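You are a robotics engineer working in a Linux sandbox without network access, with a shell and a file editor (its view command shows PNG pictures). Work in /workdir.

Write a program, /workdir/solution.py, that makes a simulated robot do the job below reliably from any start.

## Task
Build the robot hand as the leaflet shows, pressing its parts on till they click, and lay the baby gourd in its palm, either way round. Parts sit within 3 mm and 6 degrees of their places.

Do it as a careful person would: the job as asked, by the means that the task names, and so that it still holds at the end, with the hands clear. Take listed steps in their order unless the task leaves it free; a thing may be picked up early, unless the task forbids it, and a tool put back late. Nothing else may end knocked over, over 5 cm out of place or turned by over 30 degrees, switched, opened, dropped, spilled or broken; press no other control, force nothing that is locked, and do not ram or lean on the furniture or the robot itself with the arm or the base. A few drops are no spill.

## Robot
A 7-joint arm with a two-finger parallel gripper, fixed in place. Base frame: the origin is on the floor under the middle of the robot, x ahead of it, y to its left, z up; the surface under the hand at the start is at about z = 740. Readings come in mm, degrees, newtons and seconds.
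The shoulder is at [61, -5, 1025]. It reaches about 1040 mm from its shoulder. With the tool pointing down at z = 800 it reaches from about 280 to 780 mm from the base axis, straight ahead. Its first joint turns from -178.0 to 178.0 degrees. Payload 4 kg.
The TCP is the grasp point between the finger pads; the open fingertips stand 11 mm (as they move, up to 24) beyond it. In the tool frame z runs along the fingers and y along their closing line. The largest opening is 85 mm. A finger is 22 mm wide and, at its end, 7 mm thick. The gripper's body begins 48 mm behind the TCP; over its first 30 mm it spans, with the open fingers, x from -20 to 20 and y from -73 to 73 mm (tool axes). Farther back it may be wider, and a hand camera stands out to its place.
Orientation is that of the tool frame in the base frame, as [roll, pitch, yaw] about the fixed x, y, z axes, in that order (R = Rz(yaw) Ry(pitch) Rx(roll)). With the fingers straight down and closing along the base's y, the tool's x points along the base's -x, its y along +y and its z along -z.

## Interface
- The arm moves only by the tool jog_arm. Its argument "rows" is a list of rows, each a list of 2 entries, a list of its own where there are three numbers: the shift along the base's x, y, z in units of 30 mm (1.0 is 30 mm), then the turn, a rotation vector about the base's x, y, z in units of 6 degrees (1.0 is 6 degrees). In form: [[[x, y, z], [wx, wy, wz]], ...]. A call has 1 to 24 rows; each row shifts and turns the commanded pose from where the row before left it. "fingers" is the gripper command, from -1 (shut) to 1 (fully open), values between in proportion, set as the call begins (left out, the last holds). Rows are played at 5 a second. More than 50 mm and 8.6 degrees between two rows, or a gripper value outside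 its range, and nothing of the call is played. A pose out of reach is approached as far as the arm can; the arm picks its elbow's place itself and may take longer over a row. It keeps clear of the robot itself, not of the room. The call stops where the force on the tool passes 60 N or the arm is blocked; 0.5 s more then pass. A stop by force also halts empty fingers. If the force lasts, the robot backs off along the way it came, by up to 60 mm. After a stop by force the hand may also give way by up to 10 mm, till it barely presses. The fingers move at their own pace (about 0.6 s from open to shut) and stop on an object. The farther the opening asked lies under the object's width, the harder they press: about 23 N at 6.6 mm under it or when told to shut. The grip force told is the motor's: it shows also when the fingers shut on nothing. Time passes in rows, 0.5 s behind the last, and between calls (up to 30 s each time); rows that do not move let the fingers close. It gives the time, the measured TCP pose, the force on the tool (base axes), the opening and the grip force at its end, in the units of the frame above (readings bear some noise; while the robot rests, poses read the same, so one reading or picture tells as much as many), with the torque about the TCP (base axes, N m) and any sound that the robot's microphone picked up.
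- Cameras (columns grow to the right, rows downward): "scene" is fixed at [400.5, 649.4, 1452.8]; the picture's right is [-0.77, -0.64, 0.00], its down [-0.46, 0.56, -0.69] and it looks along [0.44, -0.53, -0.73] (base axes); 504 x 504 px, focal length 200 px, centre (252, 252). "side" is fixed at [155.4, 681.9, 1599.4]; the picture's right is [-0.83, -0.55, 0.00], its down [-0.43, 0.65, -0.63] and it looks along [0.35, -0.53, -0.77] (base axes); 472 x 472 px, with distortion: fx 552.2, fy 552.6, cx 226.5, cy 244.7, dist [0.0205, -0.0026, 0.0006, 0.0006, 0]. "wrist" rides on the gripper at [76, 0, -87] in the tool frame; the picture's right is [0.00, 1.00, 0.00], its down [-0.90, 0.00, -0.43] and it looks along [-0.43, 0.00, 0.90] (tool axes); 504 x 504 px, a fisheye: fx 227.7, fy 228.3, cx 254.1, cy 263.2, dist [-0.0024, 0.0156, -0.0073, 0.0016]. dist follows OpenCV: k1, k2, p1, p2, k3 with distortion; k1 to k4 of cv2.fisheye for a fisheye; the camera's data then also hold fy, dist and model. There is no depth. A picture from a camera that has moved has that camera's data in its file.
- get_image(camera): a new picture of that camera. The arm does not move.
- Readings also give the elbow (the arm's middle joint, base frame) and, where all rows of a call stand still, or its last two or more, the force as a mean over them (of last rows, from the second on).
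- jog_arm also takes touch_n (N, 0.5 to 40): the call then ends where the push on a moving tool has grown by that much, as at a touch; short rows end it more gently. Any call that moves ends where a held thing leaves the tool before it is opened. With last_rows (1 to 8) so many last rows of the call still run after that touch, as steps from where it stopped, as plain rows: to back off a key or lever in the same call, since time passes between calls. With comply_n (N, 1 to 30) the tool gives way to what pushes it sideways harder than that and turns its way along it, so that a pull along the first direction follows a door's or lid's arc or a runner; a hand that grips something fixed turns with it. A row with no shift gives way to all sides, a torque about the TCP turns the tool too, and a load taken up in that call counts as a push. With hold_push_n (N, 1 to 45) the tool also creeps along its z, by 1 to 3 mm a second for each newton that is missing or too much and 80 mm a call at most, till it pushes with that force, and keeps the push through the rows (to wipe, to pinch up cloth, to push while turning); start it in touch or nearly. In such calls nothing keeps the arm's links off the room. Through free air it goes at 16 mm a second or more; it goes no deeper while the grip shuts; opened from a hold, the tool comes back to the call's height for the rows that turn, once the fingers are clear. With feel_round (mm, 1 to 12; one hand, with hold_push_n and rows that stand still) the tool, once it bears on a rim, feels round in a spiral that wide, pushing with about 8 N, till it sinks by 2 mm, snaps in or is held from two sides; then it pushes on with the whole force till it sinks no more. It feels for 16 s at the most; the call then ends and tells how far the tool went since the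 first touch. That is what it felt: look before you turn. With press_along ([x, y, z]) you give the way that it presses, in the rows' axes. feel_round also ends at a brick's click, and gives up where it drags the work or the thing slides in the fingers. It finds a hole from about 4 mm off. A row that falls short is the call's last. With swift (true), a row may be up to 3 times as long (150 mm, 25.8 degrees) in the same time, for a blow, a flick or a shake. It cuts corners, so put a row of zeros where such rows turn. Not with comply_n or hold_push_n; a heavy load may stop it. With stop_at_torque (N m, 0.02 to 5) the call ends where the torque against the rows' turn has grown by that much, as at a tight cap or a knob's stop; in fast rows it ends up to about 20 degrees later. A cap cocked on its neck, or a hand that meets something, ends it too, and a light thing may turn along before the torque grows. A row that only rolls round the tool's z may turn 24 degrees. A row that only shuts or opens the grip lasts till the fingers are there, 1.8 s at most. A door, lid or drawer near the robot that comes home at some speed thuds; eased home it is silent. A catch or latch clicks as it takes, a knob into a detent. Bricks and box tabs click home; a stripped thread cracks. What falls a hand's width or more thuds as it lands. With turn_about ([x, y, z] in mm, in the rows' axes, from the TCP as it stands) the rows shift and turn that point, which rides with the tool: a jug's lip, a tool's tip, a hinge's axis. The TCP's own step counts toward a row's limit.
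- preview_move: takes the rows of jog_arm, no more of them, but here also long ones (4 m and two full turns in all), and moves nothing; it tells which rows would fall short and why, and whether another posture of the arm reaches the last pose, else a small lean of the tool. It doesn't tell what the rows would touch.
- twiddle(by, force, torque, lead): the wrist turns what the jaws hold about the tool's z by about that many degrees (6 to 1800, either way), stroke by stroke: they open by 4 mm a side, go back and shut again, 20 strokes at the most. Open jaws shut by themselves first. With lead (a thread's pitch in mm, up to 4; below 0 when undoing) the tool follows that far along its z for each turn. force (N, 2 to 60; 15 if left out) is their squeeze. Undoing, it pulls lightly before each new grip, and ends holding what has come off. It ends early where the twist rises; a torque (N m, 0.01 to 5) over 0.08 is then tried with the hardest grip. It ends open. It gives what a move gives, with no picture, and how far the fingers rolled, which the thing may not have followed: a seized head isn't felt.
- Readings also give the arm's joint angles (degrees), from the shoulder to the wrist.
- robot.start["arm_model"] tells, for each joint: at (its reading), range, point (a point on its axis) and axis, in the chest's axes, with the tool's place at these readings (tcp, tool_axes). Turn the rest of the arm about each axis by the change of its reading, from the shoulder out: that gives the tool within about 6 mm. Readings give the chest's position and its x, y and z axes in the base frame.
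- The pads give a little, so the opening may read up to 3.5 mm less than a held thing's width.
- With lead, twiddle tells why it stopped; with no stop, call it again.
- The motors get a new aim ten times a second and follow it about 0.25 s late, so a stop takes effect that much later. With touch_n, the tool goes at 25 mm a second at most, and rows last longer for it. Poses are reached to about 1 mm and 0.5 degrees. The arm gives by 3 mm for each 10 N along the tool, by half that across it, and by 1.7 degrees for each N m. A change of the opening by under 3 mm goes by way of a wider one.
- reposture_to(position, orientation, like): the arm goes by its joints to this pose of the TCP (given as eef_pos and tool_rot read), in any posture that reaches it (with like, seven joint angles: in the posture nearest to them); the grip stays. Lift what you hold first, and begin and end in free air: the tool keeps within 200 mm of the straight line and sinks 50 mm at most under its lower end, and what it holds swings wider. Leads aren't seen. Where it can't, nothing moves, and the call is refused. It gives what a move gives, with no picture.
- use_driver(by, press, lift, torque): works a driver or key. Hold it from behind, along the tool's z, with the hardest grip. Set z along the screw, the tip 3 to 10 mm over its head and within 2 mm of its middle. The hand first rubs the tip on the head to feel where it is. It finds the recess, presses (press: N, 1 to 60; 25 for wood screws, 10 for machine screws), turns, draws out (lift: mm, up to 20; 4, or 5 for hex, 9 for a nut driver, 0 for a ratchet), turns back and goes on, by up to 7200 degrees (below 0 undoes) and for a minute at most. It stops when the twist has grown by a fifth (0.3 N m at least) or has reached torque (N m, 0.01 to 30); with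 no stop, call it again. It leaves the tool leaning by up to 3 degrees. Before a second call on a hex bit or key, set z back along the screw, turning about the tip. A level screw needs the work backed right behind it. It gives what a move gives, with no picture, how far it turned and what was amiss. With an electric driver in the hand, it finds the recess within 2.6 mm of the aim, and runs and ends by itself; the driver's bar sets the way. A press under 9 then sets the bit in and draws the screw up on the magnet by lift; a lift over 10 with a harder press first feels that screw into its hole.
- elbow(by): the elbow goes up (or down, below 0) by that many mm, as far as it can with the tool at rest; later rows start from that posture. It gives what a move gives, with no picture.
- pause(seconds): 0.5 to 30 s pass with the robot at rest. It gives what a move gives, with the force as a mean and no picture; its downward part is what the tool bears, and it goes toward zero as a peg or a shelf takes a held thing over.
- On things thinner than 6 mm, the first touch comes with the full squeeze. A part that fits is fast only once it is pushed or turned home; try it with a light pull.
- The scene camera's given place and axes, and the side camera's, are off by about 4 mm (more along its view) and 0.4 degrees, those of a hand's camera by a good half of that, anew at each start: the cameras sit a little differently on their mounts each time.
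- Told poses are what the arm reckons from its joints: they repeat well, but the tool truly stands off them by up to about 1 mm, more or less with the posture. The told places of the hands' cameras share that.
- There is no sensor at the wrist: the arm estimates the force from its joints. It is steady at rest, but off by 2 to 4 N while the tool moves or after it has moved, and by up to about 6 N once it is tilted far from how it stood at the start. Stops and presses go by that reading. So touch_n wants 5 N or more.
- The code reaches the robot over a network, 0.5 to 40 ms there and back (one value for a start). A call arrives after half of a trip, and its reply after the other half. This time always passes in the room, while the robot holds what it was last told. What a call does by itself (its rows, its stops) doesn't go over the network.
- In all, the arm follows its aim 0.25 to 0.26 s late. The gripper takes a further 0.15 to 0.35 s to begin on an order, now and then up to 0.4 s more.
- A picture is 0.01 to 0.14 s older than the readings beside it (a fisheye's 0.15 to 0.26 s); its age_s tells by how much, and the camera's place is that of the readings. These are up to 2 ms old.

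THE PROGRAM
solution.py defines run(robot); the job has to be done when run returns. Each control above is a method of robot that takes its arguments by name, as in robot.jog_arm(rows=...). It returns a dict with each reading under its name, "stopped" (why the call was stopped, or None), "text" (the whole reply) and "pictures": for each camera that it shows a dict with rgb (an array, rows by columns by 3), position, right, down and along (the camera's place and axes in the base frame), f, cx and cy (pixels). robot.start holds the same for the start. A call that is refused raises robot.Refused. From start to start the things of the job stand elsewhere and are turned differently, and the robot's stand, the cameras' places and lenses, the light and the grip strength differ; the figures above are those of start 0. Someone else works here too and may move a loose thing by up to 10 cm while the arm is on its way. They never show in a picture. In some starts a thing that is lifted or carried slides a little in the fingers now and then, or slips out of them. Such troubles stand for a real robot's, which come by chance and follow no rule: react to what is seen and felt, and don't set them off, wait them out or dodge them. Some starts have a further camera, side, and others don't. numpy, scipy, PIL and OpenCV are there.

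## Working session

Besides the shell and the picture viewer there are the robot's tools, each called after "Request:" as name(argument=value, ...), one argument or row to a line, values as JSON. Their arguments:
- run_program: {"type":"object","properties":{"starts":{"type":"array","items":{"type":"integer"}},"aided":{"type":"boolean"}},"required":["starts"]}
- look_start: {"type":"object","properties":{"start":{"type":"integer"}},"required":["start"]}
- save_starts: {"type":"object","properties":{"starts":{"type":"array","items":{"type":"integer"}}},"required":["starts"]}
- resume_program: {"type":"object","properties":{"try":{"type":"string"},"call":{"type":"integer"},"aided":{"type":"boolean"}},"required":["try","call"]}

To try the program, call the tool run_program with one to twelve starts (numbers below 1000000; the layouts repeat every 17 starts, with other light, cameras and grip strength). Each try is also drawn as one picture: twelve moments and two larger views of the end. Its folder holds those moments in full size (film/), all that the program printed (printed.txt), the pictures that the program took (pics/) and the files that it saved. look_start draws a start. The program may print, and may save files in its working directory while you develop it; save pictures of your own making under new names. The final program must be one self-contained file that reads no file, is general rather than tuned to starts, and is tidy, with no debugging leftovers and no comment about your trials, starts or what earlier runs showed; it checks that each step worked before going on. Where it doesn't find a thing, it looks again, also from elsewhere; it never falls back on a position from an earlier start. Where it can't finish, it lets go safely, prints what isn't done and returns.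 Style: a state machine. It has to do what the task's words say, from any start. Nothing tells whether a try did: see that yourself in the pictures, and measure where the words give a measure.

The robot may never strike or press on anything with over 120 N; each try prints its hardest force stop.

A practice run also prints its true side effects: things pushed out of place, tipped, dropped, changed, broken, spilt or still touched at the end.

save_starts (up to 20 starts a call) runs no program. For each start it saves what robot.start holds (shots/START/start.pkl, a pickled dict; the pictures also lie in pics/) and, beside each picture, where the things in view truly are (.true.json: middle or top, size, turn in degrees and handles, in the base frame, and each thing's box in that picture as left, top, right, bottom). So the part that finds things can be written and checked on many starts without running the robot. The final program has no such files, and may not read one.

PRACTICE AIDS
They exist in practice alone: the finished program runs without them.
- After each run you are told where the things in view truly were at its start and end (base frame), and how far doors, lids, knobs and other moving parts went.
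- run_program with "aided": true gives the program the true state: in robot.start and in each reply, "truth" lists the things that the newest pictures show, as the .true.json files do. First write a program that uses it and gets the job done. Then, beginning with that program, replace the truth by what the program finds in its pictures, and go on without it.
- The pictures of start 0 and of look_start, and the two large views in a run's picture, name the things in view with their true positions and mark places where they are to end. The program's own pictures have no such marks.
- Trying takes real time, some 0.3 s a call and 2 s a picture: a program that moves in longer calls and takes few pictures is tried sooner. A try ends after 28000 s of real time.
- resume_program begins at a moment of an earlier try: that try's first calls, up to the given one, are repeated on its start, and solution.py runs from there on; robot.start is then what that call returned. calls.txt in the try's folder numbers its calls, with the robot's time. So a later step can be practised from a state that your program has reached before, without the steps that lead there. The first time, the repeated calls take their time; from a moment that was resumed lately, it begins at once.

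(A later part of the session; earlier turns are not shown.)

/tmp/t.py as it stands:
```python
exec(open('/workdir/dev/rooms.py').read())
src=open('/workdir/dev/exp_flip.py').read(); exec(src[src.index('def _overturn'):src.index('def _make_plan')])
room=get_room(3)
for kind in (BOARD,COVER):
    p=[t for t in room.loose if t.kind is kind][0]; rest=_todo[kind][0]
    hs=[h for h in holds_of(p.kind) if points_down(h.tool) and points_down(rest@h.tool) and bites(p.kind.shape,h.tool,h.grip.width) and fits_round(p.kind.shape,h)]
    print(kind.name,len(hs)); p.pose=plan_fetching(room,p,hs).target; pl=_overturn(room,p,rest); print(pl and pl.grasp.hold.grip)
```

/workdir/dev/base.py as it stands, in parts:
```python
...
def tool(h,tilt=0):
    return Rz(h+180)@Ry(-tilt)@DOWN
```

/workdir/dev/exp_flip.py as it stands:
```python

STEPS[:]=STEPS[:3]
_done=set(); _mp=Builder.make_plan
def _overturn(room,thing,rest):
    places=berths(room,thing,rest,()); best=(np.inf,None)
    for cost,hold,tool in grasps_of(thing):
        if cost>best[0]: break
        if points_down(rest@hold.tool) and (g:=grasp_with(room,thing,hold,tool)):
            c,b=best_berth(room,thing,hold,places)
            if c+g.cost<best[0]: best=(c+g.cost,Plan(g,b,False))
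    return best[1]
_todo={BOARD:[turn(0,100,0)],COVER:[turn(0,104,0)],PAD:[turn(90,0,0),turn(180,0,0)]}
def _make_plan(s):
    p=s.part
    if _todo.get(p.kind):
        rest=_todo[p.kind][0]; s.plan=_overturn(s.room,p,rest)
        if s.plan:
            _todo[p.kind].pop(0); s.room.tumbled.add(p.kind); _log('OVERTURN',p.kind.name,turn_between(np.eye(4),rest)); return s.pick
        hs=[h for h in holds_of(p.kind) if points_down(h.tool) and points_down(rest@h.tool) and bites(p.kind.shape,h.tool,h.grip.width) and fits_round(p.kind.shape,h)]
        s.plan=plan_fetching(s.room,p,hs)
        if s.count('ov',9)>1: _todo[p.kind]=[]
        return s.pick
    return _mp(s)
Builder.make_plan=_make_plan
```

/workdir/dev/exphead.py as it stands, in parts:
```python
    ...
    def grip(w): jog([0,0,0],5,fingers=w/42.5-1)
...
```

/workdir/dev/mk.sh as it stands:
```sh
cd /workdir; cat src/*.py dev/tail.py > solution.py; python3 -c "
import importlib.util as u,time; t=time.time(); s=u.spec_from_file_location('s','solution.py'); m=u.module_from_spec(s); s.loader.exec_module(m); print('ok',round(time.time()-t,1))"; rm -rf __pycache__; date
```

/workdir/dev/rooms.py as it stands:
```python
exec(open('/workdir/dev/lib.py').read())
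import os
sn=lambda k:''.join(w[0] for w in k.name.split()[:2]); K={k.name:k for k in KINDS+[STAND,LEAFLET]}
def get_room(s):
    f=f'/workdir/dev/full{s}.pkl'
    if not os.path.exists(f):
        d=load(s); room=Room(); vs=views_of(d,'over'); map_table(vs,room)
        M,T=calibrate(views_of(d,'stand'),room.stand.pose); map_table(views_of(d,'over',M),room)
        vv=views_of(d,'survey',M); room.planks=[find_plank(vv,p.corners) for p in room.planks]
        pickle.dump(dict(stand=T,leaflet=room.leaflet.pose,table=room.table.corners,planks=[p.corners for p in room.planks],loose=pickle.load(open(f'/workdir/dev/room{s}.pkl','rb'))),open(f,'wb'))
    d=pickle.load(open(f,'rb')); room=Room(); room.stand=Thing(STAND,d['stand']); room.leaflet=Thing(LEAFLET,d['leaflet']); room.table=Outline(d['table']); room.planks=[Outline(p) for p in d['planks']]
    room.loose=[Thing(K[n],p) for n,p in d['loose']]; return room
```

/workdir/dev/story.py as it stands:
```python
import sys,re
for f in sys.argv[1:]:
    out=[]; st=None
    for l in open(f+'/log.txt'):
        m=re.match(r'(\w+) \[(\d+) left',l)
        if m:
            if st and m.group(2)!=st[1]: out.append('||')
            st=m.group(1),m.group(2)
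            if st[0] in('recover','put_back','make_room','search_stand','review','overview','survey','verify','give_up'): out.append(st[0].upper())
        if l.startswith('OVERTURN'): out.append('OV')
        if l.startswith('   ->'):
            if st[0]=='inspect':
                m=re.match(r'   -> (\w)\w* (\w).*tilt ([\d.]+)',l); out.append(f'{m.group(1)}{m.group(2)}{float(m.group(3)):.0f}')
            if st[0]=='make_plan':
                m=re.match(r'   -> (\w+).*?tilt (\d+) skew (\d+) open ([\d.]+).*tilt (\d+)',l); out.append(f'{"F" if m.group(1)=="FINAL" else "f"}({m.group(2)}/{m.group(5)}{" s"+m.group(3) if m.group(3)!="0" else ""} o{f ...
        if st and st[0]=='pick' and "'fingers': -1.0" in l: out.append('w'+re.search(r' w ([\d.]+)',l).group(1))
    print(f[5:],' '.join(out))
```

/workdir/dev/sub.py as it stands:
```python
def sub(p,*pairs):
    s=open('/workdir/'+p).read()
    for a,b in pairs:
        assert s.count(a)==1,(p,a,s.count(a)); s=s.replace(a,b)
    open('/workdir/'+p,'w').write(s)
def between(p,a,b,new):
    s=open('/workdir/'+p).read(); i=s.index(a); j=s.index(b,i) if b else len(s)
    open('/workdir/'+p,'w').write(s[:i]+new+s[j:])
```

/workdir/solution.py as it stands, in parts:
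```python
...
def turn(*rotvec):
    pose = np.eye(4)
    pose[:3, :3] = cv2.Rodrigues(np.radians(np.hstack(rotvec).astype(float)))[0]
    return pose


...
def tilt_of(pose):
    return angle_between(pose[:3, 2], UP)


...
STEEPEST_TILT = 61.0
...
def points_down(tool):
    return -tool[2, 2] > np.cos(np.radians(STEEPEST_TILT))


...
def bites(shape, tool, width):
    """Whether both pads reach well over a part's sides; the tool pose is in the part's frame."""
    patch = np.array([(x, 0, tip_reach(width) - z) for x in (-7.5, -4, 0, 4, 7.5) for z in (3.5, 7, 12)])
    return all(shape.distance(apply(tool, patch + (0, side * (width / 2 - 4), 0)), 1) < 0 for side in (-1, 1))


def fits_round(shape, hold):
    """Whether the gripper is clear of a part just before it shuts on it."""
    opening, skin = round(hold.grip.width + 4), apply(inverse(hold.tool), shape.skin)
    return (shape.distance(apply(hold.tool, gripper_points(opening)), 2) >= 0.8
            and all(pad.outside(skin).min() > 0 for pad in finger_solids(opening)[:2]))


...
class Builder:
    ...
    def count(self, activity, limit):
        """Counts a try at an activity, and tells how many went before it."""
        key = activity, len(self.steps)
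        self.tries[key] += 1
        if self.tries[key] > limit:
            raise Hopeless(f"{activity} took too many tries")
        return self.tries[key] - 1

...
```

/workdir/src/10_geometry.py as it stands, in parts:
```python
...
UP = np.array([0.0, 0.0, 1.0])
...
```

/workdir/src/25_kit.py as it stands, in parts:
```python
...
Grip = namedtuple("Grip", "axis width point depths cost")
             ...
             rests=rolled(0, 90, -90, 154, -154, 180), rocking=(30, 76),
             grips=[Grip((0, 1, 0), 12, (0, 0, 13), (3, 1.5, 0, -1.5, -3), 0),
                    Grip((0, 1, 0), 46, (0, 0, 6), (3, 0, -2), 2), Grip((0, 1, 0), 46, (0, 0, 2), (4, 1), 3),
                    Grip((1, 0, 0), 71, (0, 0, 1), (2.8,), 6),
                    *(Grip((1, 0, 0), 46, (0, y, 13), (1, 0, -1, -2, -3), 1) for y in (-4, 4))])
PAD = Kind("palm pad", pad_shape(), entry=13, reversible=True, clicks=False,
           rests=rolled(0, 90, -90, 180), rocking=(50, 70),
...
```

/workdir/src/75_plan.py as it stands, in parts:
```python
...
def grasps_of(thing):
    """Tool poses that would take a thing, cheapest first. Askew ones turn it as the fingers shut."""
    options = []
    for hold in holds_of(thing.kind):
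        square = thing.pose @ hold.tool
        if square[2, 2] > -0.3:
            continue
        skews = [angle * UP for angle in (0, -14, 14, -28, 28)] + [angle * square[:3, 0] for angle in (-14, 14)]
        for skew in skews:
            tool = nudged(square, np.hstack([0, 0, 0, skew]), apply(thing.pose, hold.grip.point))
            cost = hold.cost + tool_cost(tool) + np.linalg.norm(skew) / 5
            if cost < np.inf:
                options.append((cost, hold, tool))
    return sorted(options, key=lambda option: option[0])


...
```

```bash
cd /workdir && python3 - <<'EOF'
import sys; sys.path.insert(0,'/workdir/dev')
from sub import *
sub('src/25_kit.py',('''(2.8,), 6),
''','''(2.8,), 6), Grip((0, 0, 1), 17, (0, 0, 8), (4, 2), 6),
'''))
sub('dev/exp_flip.py',('COVER:[turn(0,104,0)]','COVER:[turn(120,0,0)]'))
EOF
export OMP_NUM_THREADS=1 OPENBLAS_NUM_THREADS=1; python3 dev/t16.py 3 | grep pc | cut -c1-400; python3 /tmp/t.py;  bash dev/mk.sh; cat dev/exp_flip.py >> solution.py
```

```text
3 pc  [r572 t90>90 w17 0/0 2s] [r566 t90>0 w46 50/40 1s] | [r572 t90>90 w17 0/0 2s] [r566 t90>0 w46 50/40 1s] | [r572 t154>180 w71 26/0 1s] [r566 t180>76 w46 50/54 1s] | [r572 t154>180 w71 26/0 1s] [r566 t180>76 w46 50/54 1s] | [r572 t180>76 w46 50/54 1s]
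driver board 20
Grip(axis=(0, 1, 0), width=18, point=(0, 0, 11), depths=(6, 3, 0), cost=0.5)
palm cover 0
None
ok 0.5
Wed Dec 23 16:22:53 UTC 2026
```

```bash
cd /workdir && python3 - <<'EOF'
import sys; sys.path.insert(0,'/workdir/dev')
from sub import *
sub('dev/exp_flip.py',('COVER:[turn(120,0,0)]','COVER:[turn(112,0,0),turn(135,0,0)]'),('    if _todo.get(p.kind):','    if tilt_of(p.pose)>140: _todo[p.kind]=[]\n    if _todo.get(p.kind):'),
("if s.count('ov',9)>1","if s.count('ov',9)>2"),
("def _overturn(room,thing,rest):\n","def _overturn(room,thing,rest):\n    global STEEPEST_TILT\n    STEEPEST_TILT=66\n    try: return _ov(room,thing,rest)\n    finally: STEEPEST_TILT=61\ndef _ov(room,thing,rest):\n"),
("if points_down(h.tool) and points_down(rest@h.tool) and bites(p.kind.shape,h.tool,h.grip.width) and fits_round(p.kind.shape,h)]","if h.tool[2,2]<-.4 and (rest@h.tool)[2,2]<-.4 and bites(p.kind.shape,h.tool,h.grip.width) and fits_round(p.kind.shape,h)]"))
EOF
bash dev/mk.sh; cat dev/exp_flip.py >> solution.py
```

```text
ok 0.5
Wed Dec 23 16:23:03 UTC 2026
```

Request:
run_program(
  starts=[3,5,21,23],
)

```text
start 3: the program ran to its end; ended at 629 s after 364 calls; force stops 0; side effects: none; picture: runs/032_start3/film.png
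truly, at the start (base frame, mm): robot hand stand middle [469.0, 7.0, 772.0], turned -89.0 degrees; palm pad middle [407.0, -327.0, 760.0], turned -93.0 degrees; baby gourd middle [314.0, -257.0, 763.0], turned 75.0 degrees; driver board middle [309.0, 29.0, 748.0], turned -41.0 degrees; palm cover middle [517.0, -344.0, 758.0], turned 149.0 degrees; finger motor middle [678.0, 334.0, 756.0], turned -9.0 degrees; finger lower link middle [592.0, 55.0, 756.0], turned -10.0 degrees; finger upper link middle [285.0, 323.0, 755.0], turned 178.0 degrees; finger tip middle [360.0, 228.0, 765.0], turned 22.0 degrees; finger motor middle [468.0, 428.0, 765.0], turned -93.0 degrees; finger lower link middle [595.0, 207.0, 752.0], turned -1.0 degrees; finger upper link middle [602.0, 422.0, 752.0], turned -158.0 degrees; finger tip middle [630.0, 162.0, 756.0], turned 99.0 degrees; finger motor middle [303.0, -75.0, 756.0], turned -110.0 degrees; finger lower link middle [627.0, -59.0, 756.0], turned 60.0 degrees; finger upper link middle [573.0, 153.0, 760.0], turned 38.0 degrees
truly, at the end (base frame, mm): robot hand stand middle [469.0, 7.0, 772.0], turned -89.0 degrees; palm pad middle [492.0, 7.0, 807.0], turned -89.0 degrees; baby gourd middle [314.0, -257.0, 763.0], turned 75.0 degrees; driver board middle [491.0, 7.0, 779.0], turned 91.0 degrees; palm cover middle [491.0, 7.0, 797.0], turned -89.0 degrees; finger motor middle [678.0, 334.0, 756.0], turned -9.0 degrees; finger lower link middle [592.0, 55.0, 756.0], turned -10.0 degrees; finger upper link middle [285.0, 323.0, 755.0], turned 178.0 degrees; finger tip middle [360.0, 228.0, 765.0], turned 22.0 degrees; finger motor middle [468.0, 428.0, 765.0], turned -93.0 degrees; finger lower link middle [595.0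, 207.0, 752.0], turned -1.0 degrees; finger upper link middle [602.0, 422.0, 752.0], turned -158.0 degrees; finger tip middle [630.0, 162.0, 756.0], turned 99.0 degrees; finger motor middle [303.0, -75.0, 756.0], turned -110.0 degrees; finger lower link middle [627.0, -59.0, 756.0], turned 60.0 degrees; finger upper link middle [573.0, 153.0, 760.0], turned 38.0 degrees
The hand is built and holds the gourd.
left 0 real 531 cpu 49

start 5: the program ran to its end; ended at 645 s after 363 calls; force stops 0; side effects: none; picture: runs/032_start5/film.png
truly, at the start (base frame, mm): robot hand stand middle [481.0, 256.0, 772.0], turned -46.0 degrees; palm pad middle [733.0, -127.0, 756.0], turned 111.0 degrees; baby gourd middle [681.0, 274.0, 767.0], turned -134.0 degrees; driver board middle [378.0, 360.0, 757.0], turned 169.0 degrees; palm cover middle [775.0, 245.0, 749.0], turned 77.0 degrees; finger motor middle [398.0, 612.0, 756.0], turned 47.0 degrees; finger lower link middle [283.0, 376.0, 765.0], turned 177.0 degrees; finger upper link middle [172.0, 520.0, 764.0], turned 122.0 degrees; finger tip middle [519.0, 527.0, 756.0], turned -146.0 degrees; finger motor middle [246.0, 235.0, 756.0], turned -96.0 degrees; finger lower link middle [189.0, 460.0, 765.0], turned 161.0 degrees; finger upper link middle [364.0, 138.0, 755.0], turned -82.0 degrees; finger tip middle [559.0, 481.0, 756.0], turned 6.0 degrees; finger motor middle [192.0, 309.0, 756.0], turned 132.0 degrees; finger lower link middle [241.0, 500.0, 765.0], turned 59.0 degrees; finger upper link middle [597.0, 409.0, 755.0], turned 49.0 degrees
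truly, at the end (base frame, mm): robot hand stand middle [481.0, 256.0, 772.0], turned -46.0 degrees; palm pad middle [497.0, 271.0, 807.0], turned -46.0 degrees; baby gourd middle [681.0, 275.0, 767.0], turned -134.0 degrees; driver board middle [497.0, 271.0, 779.0], turned -46.0 degrees; palm cover middle [497.0, 271.0, 797.0], turned -46.0 degrees; finger motor middle [398.0, 612.0, 756.0], turned 47.0 degrees; finger lower link middle [283.0, 376.0, 765.0], turned 177.0 degrees; finger upper link middle [172.0, 520.0, 764.0], turned 122.0 degrees; finger tip middle [519.0, 527.0, 756.0], turned -146.0 degrees; finger motor middle [246.0, 235.0, 756.0], turned -96.0 degrees; finger lower link middle [189.0, 460.0, 765.0], turned 161.0 degrees; finger upper link middle [364.0, 138.0, 755.0], turned -82.0 degrees; finger tip middle [559.0, 481.0, 756.0], turned 6.0 degrees; finger motor middle [192.0, 309.0, 756.0], turned 132.0 degrees; finger lower link middle [241.0, 500.0, 765.0], turned 59.0 degrees; finger upper link middle [597.0, 409.0, 755.0], turned 49.0 degrees
The hand is built and holds the gourd.
left 0 real 564 cpu 56

start 21: the program ran to its end; ended at 626 s after 351 calls; force stops 0; side effects: none; picture: runs/032_start21/film.png
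truly, at the start (base frame, mm): robot hand stand middle [524.0, -99.0, 772.0], turned -101.0 degrees; palm pad middle [701.0, -574.0, 751.0], turned -37.0 degrees; baby gourd middle [448.0, -316.0, 772.0], turned -90.0 degrees; driver board middle [582.0, -278.0, 757.0], turned 85.0 degrees; palm cover middle [349.0, -217.0, 749.0], turned 168.0 degrees; finger motor middle [687.0, 285.0, 756.0], turned -3.0 degrees; finger lower link middle [490.0, 254.0, 765.0], turned 77.0 degrees; finger upper link middle [388.0, 47.0, 752.0], turned 12.0 degrees; finger tip middle [744.0, 324.0, 756.0], turned -17.0 degrees; finger motor middle [358.0, 310.0, 756.0], turned 114.0 degrees; finger lower link middle [528.0, 410.0, 756.0], turned -5.0 degrees; finger upper link middle [728.0, 102.0, 755.0], turned -94.0 degrees; finger tip middle [675.0, -46.0, 756.0], turned 86.0 degrees; finger motor middle [368.0, -2.0, 756.0], turned 102.0 degrees; finger lower link middle [634.0, 195.0, 761.0], turned 87.0 degrees; finger upper link middle [341.0, 167.0, 755.0], turned -82.0 degrees
truly, at the end (base frame, mm): robot hand stand middle [524.0, -99.0, 772.0], turned -101.0 degrees; palm pad middle [545.0, -103.0, 807.0], turned -101.0 degrees; baby gourd middle [448.0, -316.0, 772.0], turned -90.0 degrees; driver board middle [545.0, -103.0, 779.0], turned 79.0 degrees; palm cover middle [545.0, -103.0, 797.0], turned -101.0 degrees; finger motor middle [687.0, 285.0, 756.0], turned -3.0 degrees; finger lower link middle [490.0, 254.0, 765.0], turned 77.0 degrees; finger upper link middle [388.0, 47.0, 752.0], turned 12.0 degrees; finger tip middle [744.0, 324.0, 756.0], turned -17.0 degrees; finger motor middle [358.0, 310.0, 756.0], turned 114.0 degrees; finger lower link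 middle [528.0, 410.0, 756.0], turned -5.0 degrees; finger upper link middle [728.0, 102.0, 755.0], turned -94.0 degrees; finger tip middle [675.0, -46.0, 756.0], turned 86.0 degrees; finger motor middle [368.0, -2.0, 756.0], turned 102.0 degrees; finger lower link middle [634.0, 195.0, 761.0], turned 87.0 degrees; finger upper link middle [341.0, 167.0, 755.0], turned -82.0 degrees
The hand is built and holds the gourd.
left 0 real 530 cpu 45

start 23: the program ran to its end; ended at 603 s after 355 calls; force stops 0; side effects: none; picture: runs/032_start23/film.png
truly, at the start (base frame, mm): robot hand stand middle [468.0, 100.0, 772.0], turned -90.0 degrees; palm pad middle [514.0, -265.0, 760.0], turned -105.0 degrees; baby gourd middle [502.0, -120.0, 772.0], turned -104.0 degrees; driver board middle [632.0, -62.0, 757.0], turned 19.0 degrees; palm cover middle [565.0, -388.0, 751.0], turned 75.0 degrees; finger motor middle [669.0, 478.0, 756.0], turned -90.0 degrees; finger lower link middle [569.0, 239.0, 765.0], turned 82.0 degrees; finger upper link middle [604.0, 425.0, 752.0], turned 147.0 degrees; finger tip middle [551.0, 368.0, 765.0], turned -90.0 degrees; finger motor middle [336.0, 30.0, 756.0], turned 96.0 degrees; finger lower link middle [608.0, 179.0, 756.0], turned -169.0 degrees; finger upper link middle [293.0, 171.0, 755.0], turned 141.0 degrees; finger tip middle [300.0, 552.0, 756.0], turned 51.0 degrees; finger motor middle [283.0, 272.0, 756.0], turned -165.0 degrees; finger lower link middle [599.0, 96.0, 756.0], turned 136.0 degrees; finger upper link middle [331.0, 226.0, 755.0], turned -177.0 degrees
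truly, at the end (base frame, mm): robot hand stand middle [468.0, 100.0, 772.0], turned -90.0 degrees; palm pad middle [490.0, 100.0, 807.0], turned -90.0 degrees; baby gourd middle [502.0, -120.0, 772.0], turned -104.0 degrees; driver board middle [490.0, 100.0, 779.0], turned 90.0 degrees; palm cover middle [490.0, 100.0, 797.0], turned -90.0 degrees; finger motor middle [669.0, 478.0, 756.0], turned -90.0 degrees; finger lower link middle [569.0, 239.0, 765.0], turned 82.0 degrees; finger upper link middle [604.0, 425.0, 752.0], turned 147.0 degrees; finger tip middle [551.0, 368.0, 765.0], turned -90.0 degrees; finger motor middle [336.0, 30.0, 756.0], turned 96.0 degrees; finger lower link middle [608.0, 179.0, 756.0], turned -169.0 degrees; finger upper link middle [293.0, 171.0, 755.0], turned 141.0 degrees; finger tip middle [300.0, 552.0, 756.0], turned 51.0 degrees; finger motor middle [283.0, 272.0, 756.0], turned -165.0 degrees; finger lower link middle [599.0, 96.0, 756.0], turned 136.0 degrees; finger upper link middle [331.0, 226.0, 755.0], turned -177.0 degrees
The hand is built and holds the gourd.
left 0 real 516 cpu 47
```

```bash
cd /workdir && python3 dev/story.py runs/032_* | cut -c1-1300
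```

```text
032_start21 OVERVIEW SURVEY db0 OV w18.1 db179 f(60/50 o49) w34.9 db0 db0 F(0/0 o32) w18.1 || pc0 w12.0 pc0 w12.0 pc0 w12.0 pc0 w12.0 pc0 F(0/0 o26) w12.0 || pp0 w44.0 pp0 OV w76.0 pp90 OV w76.0 pp180 f(0/0 o58) w44.0 pp180 f(60/50 o58) w44.0 pp0 pp0 F(0/0 o58) w44.0 VERIFY ||
032_start23 OVERVIEW SURVEY db0 OV w18.3 db179 f(60/50 s14 o65) w34.7 db0 db0 F(0/0 o32) w17.9 || pc4 w12.1 pc0 w12.1 pc0 w12.1 pc0 w12.1 pc0 F(0/0 o26) w12.1 || pp0 OV w76.0 pp91 OV w76.0 pp180 f(0/0 o58) w44.1 pp180 f(60/50 o58) w44.1 pp0 pp0 f(0/0 o58) w44.1 pp0 F(0/0 o58) w44.1 VERIFY ||
032_start3 OVERVIEW SURVEY db0 w18.0 db0 OV w18.0 db120 f(10/50 o85) w70.7 db0 F(0/0 o32) w18.0 || pc0 w12.1 pc0 w12.1 pc0 w12.1 pc0 w12.1 pc0 F(0/0 o26) w12.1 || pp0 OV w76.0 pp89 OV w76.0 pp180 f(0/0 o58) w43.9 pp180 f(60/50 o58) w43.9 pp0 pp0 f(0/0 o58) w43.9 pp0 F(0/0 o58) w43.9 VERIFY ||
032_start5 OVERVIEW SURVEY db0 OV w24.0 db120 f(20/40 o85) w70.8 db0 F(0/0 o32) w18.0 || pc0 w48.0 pc0 w12.0 pc0 w12.0 pc0 w0.0 pc0 pc0 F(0/0 o26) w12.0 || pp7 OV w76.0 pp91 OV w76.0 pp179 f(1/0 o58) w43.9 pp180 f(60/50 o58) w43.9 pp176 pp176 f(57/50 o58) w43.9 pp172 pp172 f(51/60 o58) w43.9 pp0 pp0 F(0/0 o58) w43.9 VERIFY ||
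```

```bash
cd /workdir && grep -n "pic 5[4-6]$\|pic 9[0-7]$\|pic 8[0-9]$" runs/026_start25/log.txt | tr '\n' ' '; echo; tail -2 runs/026_start25/calls.txt | cut -c1-100; bash dev/mk.sh; echo '
STEPS[:]=STEPS[1:2]' >> solution.py
```

```text
180:      #139 pic 54 182:      #141 pic 55 184:      #143 pic 56 294:      #223 pic 80 300:      #225 pic 81 307:      #231 pic 82 309:      #233 pic 83 311:      #235 pic 84 317:      #237 pic 85 325:      #244 pic 86 327:      #246 pic 87 329:      #248 pic 88 336:      #251 pic 89 345:      #259 pic 90 347:      #261 pic 91 349:      #263 pic 92 355:      #265 pic 93 363:      #272 pic 94 365:      #274 pic 95 367:      #276 pic 96 373:      #278 pic 97 
351 566.1 s get_image
352 568.3 s jog_arm
ok 0.7
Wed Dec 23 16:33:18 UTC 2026
```

Request:
resume_program(
  try="026_start25",
  call=276,
)

```text
start 25: the program ran to its end; ended at 796 s after 200 calls; force stops 0; side effects: none; picture: runs/033_start25/film.png
truly, at the start (base frame, mm): robot hand stand middle [513.0, -97.0, 772.0], turned -97.0 degrees; palm pad middle [364.0, -572.0, 756.0], turned 58.0 degrees; baby gourd middle [435.0, -353.0, 772.0], turned -92.0 degrees; driver board middle [694.0, -176.0, 748.0], turned -51.0 degrees; palm cover middle [752.0, -370.0, 749.0], turned -125.0 degrees; finger motor middle [393.0, 42.0, 752.0], turned 80.0 degrees; finger lower link middle [657.0, 205.0, 756.0], turned 175.0 degrees; finger upper link middle [561.0, 174.0, 764.0], turned 174.0 degrees; finger tip middle [443.0, 238.0, 765.0], turned -83.0 degrees; finger motor middle [650.0, 365.0, 756.0], turned -31.0 degrees; finger lower link middle [560.0, 242.0, 765.0], turned -180.0 degrees; finger upper link middle [437.0, 296.0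, 764.0], turned 167.0 degrees; finger tip middle [675.0, 85.0, 756.0], turned -139.0 degrees; finger motor middle [350.0, 210.0, 756.0], turned -76.0 degrees; finger lower link middle [677.0, -16.0, 756.0], turned 80.0 degrees; finger upper link middle [346.0, 3.0, 755.0], turned -32.0 degrees
truly, at the end (base frame, mm): robot hand stand middle [513.0, -97.0, 772.0], turned -97.0 degrees; palm pad middle [364.0, -572.0, 756.0], turned 58.0 degrees; baby gourd middle [435.0, -353.0, 772.0], turned -92.0 degrees; driver board middle [535.0, -100.0, 779.0], turned -97.0 degrees; palm cover middle [535.0, -100.0, 797.0], turned -97.0 degrees; finger motor middle [393.0, 42.0, 752.0], turned 80.0 degrees; finger lower link middle [657.0, 205.0, 756.0], turned 175.0 degrees; finger upper link middle [561.0, 174.0, 764.0], turned 174.0 degrees; finger tip middle [443.0, 238.0, 765.0], turned -83.0 degrees; finger motor middle [650.0, 365.0, 756.0], turned -31.0 degrees; finger lower link middle [560.0, 242.0, 765.0], turned -180.0 degrees; finger upper link middle [437.0, 296.0, 764.0], turned 167.0 degrees; finger tip middle [501.0, 400.0, 756.0], turned 0.0 degrees; finger motor middle [350.0, 210.0, 756.0], turned -76.0 degrees; finger lower link middle [381.0, 420.0, 756.0], turned 60.0 degrees; finger upper link middle [346.0, 3.0, 755.0], turned -32.0 degrees
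Setback: stopped in row 2: the held thing left the tool; the commanded pose is now the measured one
The hand is built and holds the gourd.
left 0 real 492 cpu 45
```

```bash
cd /workdir && python3 dev/story.py runs/033_* | cut -c1-1300
```

```text
033_start25 OVERVIEW SURVEY pc153 MAKE_ROOM fl0 f(10/10 o38) w24.1 fl0 pc153 MAKE_ROOM ft0 f(0/0 o38) w24.1 ft0 pc160 f(28/30 s14 o68) w42.4 pc179 f(50/54 o60) w46.0 RECOVER pc179 f(50/54 o60) w46.0 pc0 pc0 F(0/0 o26) w12.0 ||
```

```bash
cd /workdir && python3 - <<'EOF'
import sys; sys.path.insert(0,'/workdir/dev')
from sub import *
between('src/25_kit.py','             grips=[Grip((0, 1, 0), 12,','PAD = Kind','''             grips=[Grip((0, 1, 0), 12, (0, 0, 13), (3, 1.5, 0, -1.5, -3), 0),
                    *(Grip((1, 0, 0), 46, (0, y, 13), (1, 0, -1, -2, -3), 1) for y in (-4, 4)),
                    Grip((0, 1, 0), 46, (0, 0, 6), (3, 0, -2, -4), 2), Grip((0, 1, 0), 44, (0, 0, 6), (8, 6, 4), 5),
                    Grip((1, 0, 0), 71, (0, 0, 1), (2.8,), 6), Grip((0, 0, 1), 17, (0, 0, 8), (4, 2), 6)])
''')
sub('src/75_plan.py',('''        skews = [angle * UP for angle in (0, -14, 14, -28, 28)] + [angle * square[:3, 0] for angle in (-14, 14)]
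''','''        skews = [np.zeros(3)] + [angle * axis for axis in (UP, square[:3, 0]) for angle in (-14, 14, -28, 28)]
'''))
EOF
export OMP_NUM_THREADS=1 OPENBLAS_NUM_THREADS=1; (python3 dev/t16.py 3 8 > /tmp/a.txt 2>&1 &  python3 dev/t16.py 5 13 > /tmp/b.txt 2>&1; wait); grep -h pc /tmp/a.txt /tmp/b.txt | cut -d'|' -f3-; (python3 dev/t14.py 1 3 4 5 6 7 > /tmp/a.txt 2>&1 &  python3 dev/t14.py 8 9 10 11 12 13 16 > /tmp/b.txt 2>&1; wait); cat /tmp/a.txt /tmp/b.txt
```

```text
 [r572 t154>180 w71 26/0 1s] [r566 t180>76 w46 50/54 1s] | [r572 t154>180 w71 26/0 1s] [r566 t180>76 w46 50/54 1s] | [r572 t180>76 w46 50/54 1s]
 [r784 t154>180 w71 26/0 1s] [r569 t180>76 w46 50/54 1s] | [r784 t154>180 w71 26/0 1s] [r569 t180>76 w46 50/54 1s] | [r784 t180>180 w46 30/30 sk28 1s] [r569 t180>76 w46 50/54 1s]
 [r756 t154>180 w71 26/0 1s] [r589 t180>76 w46 50/54 1s] | [r756 t154>180 w46 27/30 sk28 1s] [r589 t180>76 w46 50/54 1s] | [r756 t180>180 w46 10/10 1s] [r589 t180>76 w46 50/54 1s]
 [r633 t154>180 w46 27/30 sk28 2s] [r573 t180>76 w46 50/54 1s] | [r633 t154>180 w71 26/0 1s] [r573 t180>76 w46 50/54 1s] | [r633 t180>76 w46 50/54 sk14 1s]
1 3.9 bg x-22 25/25 roll2
3 3.9 bg x22 25/25 roll2
4 4.2 bg x22 25/25 roll2
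5 3.9 bg x22 25/25 roll2
6 4.1 bg x-22 25/25 roll2
7 3.8 bg x-22 1/30 roll30
8 4.2 bg x22 25/25 roll2
9 3.7 bg x-22 25/30 roll5
10 4.3 bg x22 25/25 roll2
11 4.0 bg x22 3/30 roll30
12 4.0 bg x-22 25/25 roll2
13 3.8 bg x22 25/25 roll2
16 3.8 bg x-22 25/30 roll5
```

```bash
cd /workdir && bash dev/mk.sh
```

```text
ok 0.6
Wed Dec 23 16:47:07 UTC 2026
```

Request:
run_program(
  starts=[42,43,44,45,46,47,48,49,50],
)

```text
start 42: the program ran to its end; ended at 1087 s after 608 calls; force stops 0; side effects: none; picture: runs/034_start42/film.png
truly, at the start (base frame, mm): robot hand stand middle [513.0, -97.0, 772.0], turned -97.0 degrees; palm pad middle [364.0, -572.0, 756.0], turned 58.0 degrees; baby gourd middle [435.0, -353.0, 772.0], turned -92.0 degrees; driver board middle [694.0, -176.0, 748.0], turned -51.0 degrees; palm cover middle [752.0, -370.0, 749.0], turned -125.0 degrees; finger motor middle [393.0, 42.0, 752.0], turned 80.0 degrees; finger lower link middle [657.0, 205.0, 756.0], turned 175.0 degrees; finger upper link middle [561.0, 174.0, 764.0], turned 174.0 degrees; finger tip middle [443.0, 238.0, 765.0], turned -83.0 degrees; finger motor middle [650.0, 365.0, 756.0], turned -31.0 degrees; finger lower link middle [560.0, 242.0, 765.0], turned -180.0 degrees; finger upper link middle [437.0, 296.0, 764.0], turned 167.0 degrees; finger tip middle [675.0, 85.0, 756.0], turned -139.0 degrees; finger motor middle [350.0, 210.0, 756.0], turned -76.0 degrees; finger lower link middle [677.0, -16.0, 756.0], turned 80.0 degrees; finger upper link middle [346.0, 3.0, 755.0], turned -32.0 degrees
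truly, at the end (base frame, mm): robot hand stand middle [513.0, -97.0, 772.0], turned -97.0 degrees; palm pad middle [535.0, -100.0, 807.0], turned -97.0 degrees; baby gourd middle [534.0, -111.0, 835.0], turned -97.0 degrees; driver board middle [535.0, -100.0, 779.0], turned -97.0 degrees; palm cover middle [535.0, -100.0, 797.0], turned 83.0 degrees; finger motor middle [577.0, -150.0, 808.0], turned -97.0 degrees; finger lower link middle [585.0, -106.0, 833.0], turned -97.0 degrees; finger upper link middle [590.0, -62.0, 857.0], turned -97.0 degrees; finger tip middle [574.0, -149.0, 881.0], turned -97.0 degrees; finger motor middle [583.0, -106.0, 808.0], turned -97.0 degrees; finger lower link middle [579.0, -150.0, 833.0], turned -97.0 degrees; finger upper link middle [579.0, -150.0, 857.0], turned -96.0 degrees; finger tip middle [585.0, -62.0, 881.0], turned -97.0 degrees; finger motor middle [588.0, -62.0, 808.0], turned -97.0 degrees; finger lower link middle [590.0, -63.0, 833.0], turned -97.0 degrees; finger upper link middle [584.0, -106.0, 857.0], turned -97.0 degrees
The hand is built and holds the gourd.
left 0 real 1008 cpu 68

start 43: the program ran to its end; ended at 1121 s after 637 calls; force stops 0; side effects: none; picture: runs/034_start43/film.png
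truly, at the start (base frame, mm): robot hand stand middle [664.0, -47.0, 772.0], turned 1.0 degrees; palm pad middle [495.0, -454.0, 757.0], turned -1.0 degrees; baby gourd middle [548.0, -266.0, 772.0], turned -90.0 degrees; driver board middle [469.0, -103.0, 748.0], turned -116.0 degrees; palm cover middle [458.0, -248.0, 749.0], turned -44.0 degrees; finger motor middle [819.0, 240.0, 756.0], turned -82.0 degrees; finger lower link middle [615.0, 289.0, 765.0], turned -148.0 degrees; finger upper link middle [580.0, 184.0, 764.0], turned 116.0 degrees; finger tip middle [803.0, 96.0, 756.0], turned -163.0 degrees; finger motor middle [429.0, 246.0, 752.0], turned -22.0 degrees; finger lower link middle [461.0, -20.0, 756.0], turned -173.0 degrees; finger upper link middle [468.0, 177.0, 764.0], turned -121.0 degrees; finger tip middle [457.0, 32.0, 756.0], turned -49.0 degrees; finger motor middle [632.0, 128.0, 765.0], turned -178.0 degrees; finger lower link middle [512.0, 335.0, 765.0], turned 41.0 degrees; finger upper link middle [750.0, 201.0, 755.0], turned 98.0 degrees
truly, at the end (base frame, mm): robot hand stand middle [664.0, -47.0, 772.0], turned 1.0 degrees; palm pad middle [664.0, -25.0, 807.0], turned 1.0 degrees; baby gourd middle [652.0, -25.0, 834.0], turned -179.0 degrees; driver board middle [664.0, -25.0, 779.0], turned -179.0 degrees; palm cover middle [664.0, -25.0, 797.0], turned 1.0 degrees; finger motor middle [663.0, 23.0, 808.0], turned -179.0 degrees; finger lower link middle [663.0, 25.0, 833.0], turned 1.0 degrees; finger upper link middle [619.0, 24.0, 857.0], turned 1.0 degrees; finger tip middle [663.0, 20.0, 881.0], turned 2.0 degrees; finger motor middle [707.0, 24.0, 808.0], turned -179.0 degrees; finger lower link middle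 [619.0, 25.0, 833.0], turned 1.0 degrees; finger upper link middle [707.0, 26.0, 857.0], turned 1.0 degrees; finger tip middle [619.0, 20.0, 881.0], turned 1.0 degrees; finger motor middle [619.0, 23.0, 808.0], turned 1.0 degrees; finger lower link middle [707.0, 26.0, 833.0], turned 1.0 degrees; finger upper link middle [663.0, 25.0, 857.0], turned 1.0 degrees
The hand is built and holds the gourd.
left 0 real 1029 cpu 73

start 44: the program ran to its end; ended at 1167 s after 677 calls; force stops 0; side effects: none; picture: runs/034_start44/film.png
truly, at the start (base frame, mm): robot hand stand middle [562.0, -54.0, 772.0], turned -88.0 degrees; palm pad middle [602.0, -219.0, 760.0], turned 168.0 degrees; baby gourd middle [395.0, -191.0, 763.0], turned 102.0 degrees; driver board middle [693.0, -464.0, 753.0], turned 96.0 degrees; palm cover middle [415.0, -481.0, 749.0], turned -69.0 degrees; finger motor middle [752.0, 312.0, 756.0], turned -89.0 degrees; finger lower link middle [608.0, 417.0, 756.0], turned -65.0 degrees; finger upper link middle [709.0, 264.0, 751.0], turned -74.0 degrees; finger tip middle [430.0, 137.0, 756.0], turned -132.0 degrees; finger motor middle [511.0, 312.0, 765.0], turned -94.0 degrees; finger lower link middle [418.0, 220.0, 756.0], turned -74.0 degrees; finger upper link middle [416.0, 327.0, 755.0], turned 130.0 degrees; finger tip middle [735.0, 232.0, 756.0], turned 4.0 degrees; finger motor middle [517.0, 73.0, 765.0], turned 158.0 degrees; finger lower link middle [414.0, -50.0, 756.0], turned 77.0 degrees; finger upper link middle [667.0, 108.0, 764.0], turned -34.0 degrees
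truly, at the end (base frame, mm): robot hand stand middle [563.0, -54.0, 772.0], turned -88.0 degrees; palm pad middle [585.0, -54.0, 807.0], turned 92.0 degrees; baby gourd middle [586.0, -64.0, 835.0], turned -89.0 degrees; driver board middle [585.0, -53.0, 779.0], turned 92.0 degrees; palm cover middle [585.0, -53.0, 797.0], turned 92.0 degrees; finger motor middle [632.0, -52.0, 808.0], turned -88.0 degrees; finger lower link middle [636.0, -96.0, 833.0], turned -88.0 degrees; finger upper link middle [635.0, -96.0, 857.0], turned -89.0 degrees; finger tip middle [629.0, -52.0, 881.0], turned -88.0 degrees; finger motor middle [634.0, -96.0, 808.0], turned -87.0 degrees; finger lower link middle [634.0, -52.0, 833.0], turned -88.0 degrees; finger upper link middle [634.0, -52.0, 857.0], turned -88.0 degrees; finger tip middle [631.0, -96.0, 881.0], turned -88.0 degrees; finger motor middle [631.0, -8.0, 808.0], turned 91.0 degrees; finger lower link middle [633.0, -8.0, 833.0], turned -88.0 degrees; finger upper link middle [633.0, -8.0, 857.0], turned -89.0 degrees
The hand is built and holds the gourd.
left 0 real 1126 cpu 74

start 45: the program ran to its end; ended at 1068 s after 599 calls; force stops 0; side effects: none; picture: runs/034_start45/film.png
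truly, at the start (base frame, mm): robot hand stand middle [519.0, -66.0, 772.0], turned -89.0 degrees; palm pad middle [570.0, -473.0, 760.0], turned 2.0 degrees; baby gourd middle [683.0, -119.0, 763.0], turned -67.0 degrees; driver board middle [367.0, -418.0, 748.0], turned 170.0 degrees; palm cover middle [348.0, -254.0, 749.0], turned -100.0 degrees; finger motor middle [686.0, 116.0, 756.0], turned -170.0 degrees; finger lower link middle [496.0, 295.0, 765.0], turned -96.0 degrees; finger upper link middle [557.0, 31.0, 752.0], turned 105.0 degrees; finger tip middle [680.0, 228.0, 756.0], turned 175.0 degrees; finger motor middle [551.0, 406.0, 752.0], turned -102.0 degrees; finger lower link middle [363.0, 101.0, 756.0], turned 131.0 degrees; finger upper link middle [548.0, 460.0, 755.0], turned -56.0 degrees; finger tip middle [361.0, 202.0, 756.0], turned 114.0 degrees; finger motor middle [356.0, 322.0, 756.0], turned 175.0 degrees; finger lower link middle [422.0, 371.0, 765.0], turned 121.0 degrees; finger upper link middle [545.0, 152.0, 764.0], turned 38.0 degrees
truly, at the end (base frame, mm): robot hand stand middle [519.0, -66.0, 772.0], turned -89.0 degrees; palm pad middle [541.0, -66.0, 807.0], turned -89.0 degrees; baby gourd middle [543.0, -76.0, 835.0], turned -90.0 degrees; driver board middle [541.0, -66.0, 779.0], turned -89.0 degrees; palm cover middle [541.0, -66.0, 797.0], turned 91.0 degrees; finger motor middle [588.0, -21.0, 808.0], turned 91.0 degrees; finger lower link middle [591.0, -65.0, 833.0], turned -89.0 degrees; finger upper link middle [591.0, -109.0, 857.0], turned -89.0 degrees; finger tip middle [585.0, -21.0, 881.0], turned -89.0 degrees; finger motor middle [589.0, -109.0, 808.0], turned -89.0 degrees; finger lower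 link middle [590.0, -21.0, 833.0], turned -89.0 degrees; finger upper link middle [590.0, -65.0, 857.0], turned -90.0 degrees; finger tip middle [586.0, -109.0, 881.0], turned -89.0 degrees; finger motor middle [589.0, -65.0, 808.0], turned 91.0 degrees; finger lower link middle [591.0, -109.0, 833.0], turned -89.0 degrees; finger upper link middle [590.0, -21.0, 857.0], turned -89.0 degrees
The hand is built and holds the gourd.
left 0 real 1007 cpu 80

start 46: the program ran to its end; ended at 1108 s after 639 calls; force stops 0; side effects: none; picture: runs/034_start46/film.png
truly, at the start (base frame, mm): robot hand stand middle [307.0, 380.0, 772.0], turned -51.0 degrees; palm pad middle [457.0, 322.0, 760.0], turned 175.0 degrees; baby gourd middle [409.0, 118.0, 763.0], turned -40.0 degrees; driver board middle [523.0, 445.0, 748.0], turned 43.0 degrees; palm cover middle [688.0, 52.0, 749.0], turned -27.0 degrees; finger motor middle [-61.0, 557.0, 756.0], turned 11.0 degrees; finger lower link middle [120.0, 541.0, 765.0], turned 123.0 degrees; finger upper link middle [12.0, 478.0, 755.0], turned -16.0 degrees; finger tip middle [12.0, 587.0, 765.0], turned -173.0 degrees; finger motor middle [347.0, 525.0, 756.0], turned 18.0 degrees; finger lower link middle [301.0, 677.0, 756.0], turned 156.0 degrees; finger upper link middle [265.0, 798.0, 755.0], turned -91.0 degrees; finger tip middle [146.0, 651.0, 765.0], turned 143.0 degrees; finger motor middle [-18.0, 678.0, 760.0], turned -168.0 degrees; finger lower link middle [193.0, 481.0, 765.0], turned -60.0 degrees; finger upper link middle [111.0, 394.0, 755.0], turned 54.0 degrees
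truly, at the end (base frame, mm): robot hand stand middle [307.0, 380.0, 772.0], turned -51.0 degrees; palm pad middle [325.0, 394.0, 807.0], turned 129.0 degrees; baby gourd middle [317.0, 403.0, 835.0], turned 128.0 degrees; driver board middle [324.0, 394.0, 779.0], turned -51.0 degrees; palm cover middle [324.0, 394.0, 797.0], turned 129.0 degrees; finger motor middle [361.0, 424.0, 808.0], turned -51.0 degrees; finger lower link middle [391.0, 391.0, 833.0], turned -51.0 degrees; finger upper link middle [363.0, 425.0, 857.0], turned -50.0 degrees; finger tip middle [387.0, 388.0, 881.0], turned -51.0 degrees; finger motor middle [334.0, 458.0, 808.0], turned -51.0 degrees; finger lower link middle [363.0, 426.0, 833.0], turned -51.0 degrees; finger upper link middle [390.0, 391.0, 857.0], turned -51.0 degrees; finger tip middle [359.0, 422.0, 881.0], turned -50.0 degrees; finger motor middle [389.0, 390.0, 808.0], turned 128.0 degrees; finger lower link middle [335.0, 460.0, 833.0], turned -51.0 degrees; finger upper link middle [335.0, 459.0, 857.0], turned -51.0 degrees
The hand is built and holds the gourd.
left 0 real 1056 cpu 72

start 47: the program ran to its end; ended at 1218 s after 697 calls; force stops 0; side effects: none; picture: runs/034_start47/film.png
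truly, at the start (base frame, mm): robot hand stand middle [322.0, -378.0, 772.0], turned -130.0 degrees; palm pad middle [-39.0, -562.0, 751.0], turned -158.0 degrees; baby gourd middle [378.0, -626.0, 763.0], turned -136.0 degrees; driver board middle [0.0, -688.0, 754.0], turned 25.0 degrees; palm cover middle [186.0, -621.0, 758.0], turned 49.0 degrees; finger motor middle [614.0, -310.0, 752.0], turned -162.0 degrees; finger lower link middle [419.0, -183.0, 765.0], turned -134.0 degrees; finger upper link middle [494.0, -28.0, 755.0], turned 104.0 degrees; finger tip middle [548.0, -227.0, 765.0], turned -65.0 degrees; finger motor middle [179.0, -298.0, 756.0], turned -38.0 degrees; finger lower link middle [628.0, -2.0, 756.0], turned 83.0 degrees; finger upper link middle [691.0, -136.0, 759.0], turned -99.0 degrees; finger tip middle [454.0, -234.0, 765.0], turned -123.0 degrees; finger motor middle [685.0, -62.0, 756.0], turned 3.0 degrees; finger lower link middle [296.0, -219.0, 756.0], turned -85.0 degrees; finger upper link middle [523.0, -94.0, 764.0], turned 119.0 degrees
truly, at the end (base frame, mm): robot hand stand middle [322.0, -378.0, 772.0], turned -130.0 degrees; palm pad middle [339.0, -393.0, 807.0], turned 50.0 degrees; baby gourd middle [333.0, -401.0, 835.0], turned -130.0 degrees; driver board middle [339.0, -393.0, 779.0], turned 50.0 degrees; palm cover middle [339.0, -393.0, 797.0], turned -130.0 degrees; finger motor middle [375.0, -424.0, 808.0], turned 50.0 degrees; finger lower link middle [377.0, -425.0, 833.0], turned -130.0 degrees; finger upper link middle [377.0, -424.0, 857.0], turned -130.0 degrees; finger tip middle [373.0, -422.0, 881.0], turned -130.0 degrees; finger motor middle [404.0, -390.0, 808.0], turned 50.0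 degrees; finger lower link middle [349.0, -458.0, 833.0], turned -130.0 degrees; finger upper link middle [348.0, -458.0, 857.0], turned -130.0 degrees; finger tip middle [401.0, -388.0, 881.0], turned -129.0 degrees; finger motor middle [347.0, -457.0, 808.0], turned 50.0 degrees; finger lower link middle [405.0, -391.0, 833.0], turned -130.0 degrees; finger upper link middle [405.0, -391.0, 857.0], turned -130.0 degrees
Setback: stopped in row 12: the held thing left the tool; the commanded pose is now the measured one
The hand is built and holds the gourd.
left 0 real 1166 cpu 87

start 48: the program ran to its end; ended at 1242 s after 705 calls; force stops 0; side effects: none; picture: runs/034_start48/film.png
truly, at the start (base frame, mm): robot hand stand middle [509.0, -94.0, 772.0], turned -86.0 degrees; palm pad middle [628.0, -539.0, 758.0], turned -82.0 degrees; baby gourd middle [367.0, -205.0, 763.0], turned -93.0 degrees; driver board middle [671.0, -10.0, 748.0], turned 94.0 degrees; palm cover middle [662.0, -272.0, 753.0], turned -40.0 degrees; finger motor middle [335.0, 345.0, 756.0], turned -15.0 degrees; finger lower link middle [339.0, -4.0, 756.0], turned 143.0 degrees; finger upper link middle [371.0, 272.0, 755.0], turned -73.0 degrees; finger tip middle [695.0, 69.0, 756.0], turned -72.0 degrees; finger motor middle [683.0, -130.0, 756.0], turned 87.0 degrees; finger lower link middle [336.0, 223.0, 756.0], turned -86.0 degrees; finger upper link middle [421.0, 199.0, 764.0], turned 17.0 degrees; finger tip middle [550.0, 181.0, 765.0], turned -141.0 degrees; finger motor middle [368.0, 124.0, 756.0], turned -12.0 degrees; finger lower link middle [360.0, 54.0, 756.0], turned 74.0 degrees; finger upper link middle [723.0, 159.0,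 755.0], turned -164.0 degrees
truly, at the end (base frame, mm): robot hand stand middle [509.0, -94.0, 772.0], turned -86.0 degrees; palm pad middle [532.0, -93.0, 807.0], turned -86.0 degrees; baby gourd middle [530.0, -82.0, 835.0], turned 94.0 degrees; driver board middle [531.0, -93.0, 779.0], turned 94.0 degrees; palm cover middle [531.0, -93.0, 797.0], turned 95.0 degrees; finger motor middle [583.0, -133.0, 808.0], turned -85.0 degrees; finger lower link middle [578.0, -45.0, 833.0], turned -86.0 degrees; finger upper link middle [584.0, -133.0, 857.0], turned -86.0 degrees; finger tip middle [573.0, -46.0, 881.0], turned -86.0 degrees; finger motor middle [576.0, -45.0, 808.0], turned -86.0 degrees; finger lower link middle [581.0, -89.0, 833.0], turned -86.0 degrees; finger upper link middle [581.0, -89.0, 857.0], turned -86.0 degrees; finger tip middle [576.0, -89.0, 881.0], turned -86.0 degrees; finger motor middle [579.0, -89.0, 808.0], turned -86.0 degrees; finger lower link middle [585.0, -133.0, 833.0], turned -86.0 degrees; finger upper link middle [577.0, -45.0, 857.0], turned -86.0 degrees
Setback: stopped in row 7: the held thing left the tool; the commanded pose is now the measured one
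Setback: stopped in row 7: the held thing left the tool; the commanded pose is now the measured one
Setback: stopped in row 10: the held thing left the tool; the commanded pose is now the measured one
The hand is built and holds the gourd.
left 0 real 1099 cpu 104

start 49: the program ran to its end; ended at 1099 s after 633 calls; force stops 0; side effects: none; picture: runs/034_start49/film.png
truly, at the start (base frame, mm): robot hand stand middle [568.0, -100.0, 772.0], turned -90.0 degrees; palm pad middle [433.0, -475.0, 757.0], turned -117.0 degrees; baby gourd middle [388.0, -328.0, 763.0], turned -132.0 degrees; driver board middle [719.0, -133.0, 748.0], turned 78.0 degrees; palm cover middle [628.0, -273.0, 758.0], turned -84.0 degrees; finger motor middle [657.0, 35.0, 765.0], turned -42.0 degrees; finger lower link middle [642.0, 303.0, 765.0], turned -118.0 degrees; finger upper link middle [661.0, 393.0, 755.0], turned -153.0 degrees; finger tip middle [494.0, 356.0, 756.0], turned -26.0 degrees; finger motor middle [417.0, 182.0, 756.0], turned 57.0 degrees; finger lower link middle [402.0, -155.0, 756.0], turned -150.0 degrees; finger upper link middle [414.0, -54.0, 755.0], turned -154.0 degrees; finger tip middle [705.0, -31.0, 756.0], turned -61.0 degrees; finger motor middle [499.0, 92.0, 765.0], turned -159.0 degrees; finger lower link middle [735.0, 100.0, 756.0], turned 110.0 degrees; finger upper link middle [415.0, 94.0, 755.0], turned 44.0 degrees
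truly, at the end (base frame, mm): robot hand stand middle [568.0, -100.0, 772.0], turned -90.0 degrees; palm pad middle [590.0, -101.0, 807.0], turned 90.0 degrees; baby gourd middle [589.0, -89.0, 835.0], turned 90.0 degrees; driver board middle [590.0, -100.0, 779.0], turned 90.0 degrees; palm cover middle [590.0, -100.0, 797.0], turned 90.0 degrees; finger motor middle [638.0, -56.0, 808.0], turned -89.0 degrees; finger lower link middle [640.0, -144.0, 833.0], turned -90.0 degrees; finger upper link middle [639.0, -144.0, 857.0], turned -90.0 degrees; finger tip middle [635.0, -144.0, 881.0], turned -90.0 degrees; finger motor middle [638.0, -144.0, 808.0], turned 90.0 degrees; finger lower link middle [640.0, -100.0, 833.0], turned -90.0 degrees; finger upper link middle [640.0, -56.0, 857.0], turned -90.0 degrees; finger tip middle [635.0, -56.0, 881.0], turned -90.0 degrees; finger motor middle [638.0, -100.0, 808.0], turned 91.0 degrees; finger lower link middle [640.0, -56.0, 833.0], turned -91.0 degrees; finger upper link middle [639.0, -100.0, 857.0], turned -90.0 degrees
The hand is built and holds the gourd.
left 0 real 1058 cpu 75

start 50: the program ran to its end; ended at 1149 s after 664 calls; force stops 0; side effects: none; picture: runs/034_start50/film.png
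truly, at the start (base frame, mm): robot hand stand middle [515.0, 239.0, 772.0], turned -93.0 degrees; palm pad middle [359.0, -104.0, 751.0], turned 119.0 degrees; baby gourd middle [448.0, 34.0, 772.0], turned -90.0 degrees; driver board middle [409.0, -230.0, 748.0], turned -76.0 degrees; palm cover middle [740.0, -93.0, 749.0], turned -130.0 degrees; finger motor middle [454.0, 493.0, 765.0], turned 83.0 degrees; finger lower link middle [494.0, 536.0, 765.0], turned -67.0 degrees; finger upper link middle [688.0, 505.0, 755.0], turned -4.0 degrees; finger tip middle [372.0, 665.0, 756.0], turned -147.0 degrees; finger motor middle [486.0, 342.0, 752.0], turned 89.0 degrees; finger lower link middle [358.0, 360.0, 756.0], turned -23.0 degrees; finger upper link middle [352.0, 566.0, 755.0], turned 101.0 degrees; finger tip middle [358.0, 492.0, 756.0], turned 154.0 degrees; finger motor middle [369.0, 257.0, 756.0], turned -171.0 degrees; finger lower link middle [569.0, 530.0, 765.0], turned -140.0 degrees; finger upper link middle [677.0, 659.0, 755.0], turned 50.0 degrees
truly, at the end (base frame, mm): robot hand stand middle [515.0, 239.0, 772.0], turned -93.0 degrees; palm pad middle [538.0, 238.0, 807.0], turned -93.0 degrees; baby gourd middle [538.0, 250.0, 834.0], turned 87.0 degrees; driver board middle [537.0, 238.0, 779.0], turned -93.0 degrees; palm cover middle [537.0, 238.0, 797.0], turned -92.0 degrees; finger motor middle [585.0, 236.0, 808.0], turned 87.0 degrees; finger lower link middle [585.0, 192.0, 833.0], turned -93.0 degrees; finger upper link middle [589.0, 280.0, 857.0], turned -93.0 degrees; finger tip middle [580.0, 192.0, 881.0], turned -93.0 degrees; finger motor middle [583.0, 192.0, 808.0], turned -92.0 degrees; finger lower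 link middle [589.0, 280.0, 833.0], turned -93.0 degrees; finger upper link middle [587.0, 236.0, 857.0], turned -93.0 degrees; finger tip middle [582.0, 236.0, 881.0], turned -93.0 degrees; finger motor middle [587.0, 280.0, 808.0], turned 88.0 degrees; finger lower link middle [587.0, 236.0, 833.0], turned -93.0 degrees; finger upper link middle [585.0, 192.0, 857.0], turned -92.0 degrees
The hand is built and holds the gourd.
left 0 real 1053 cpu 70
```

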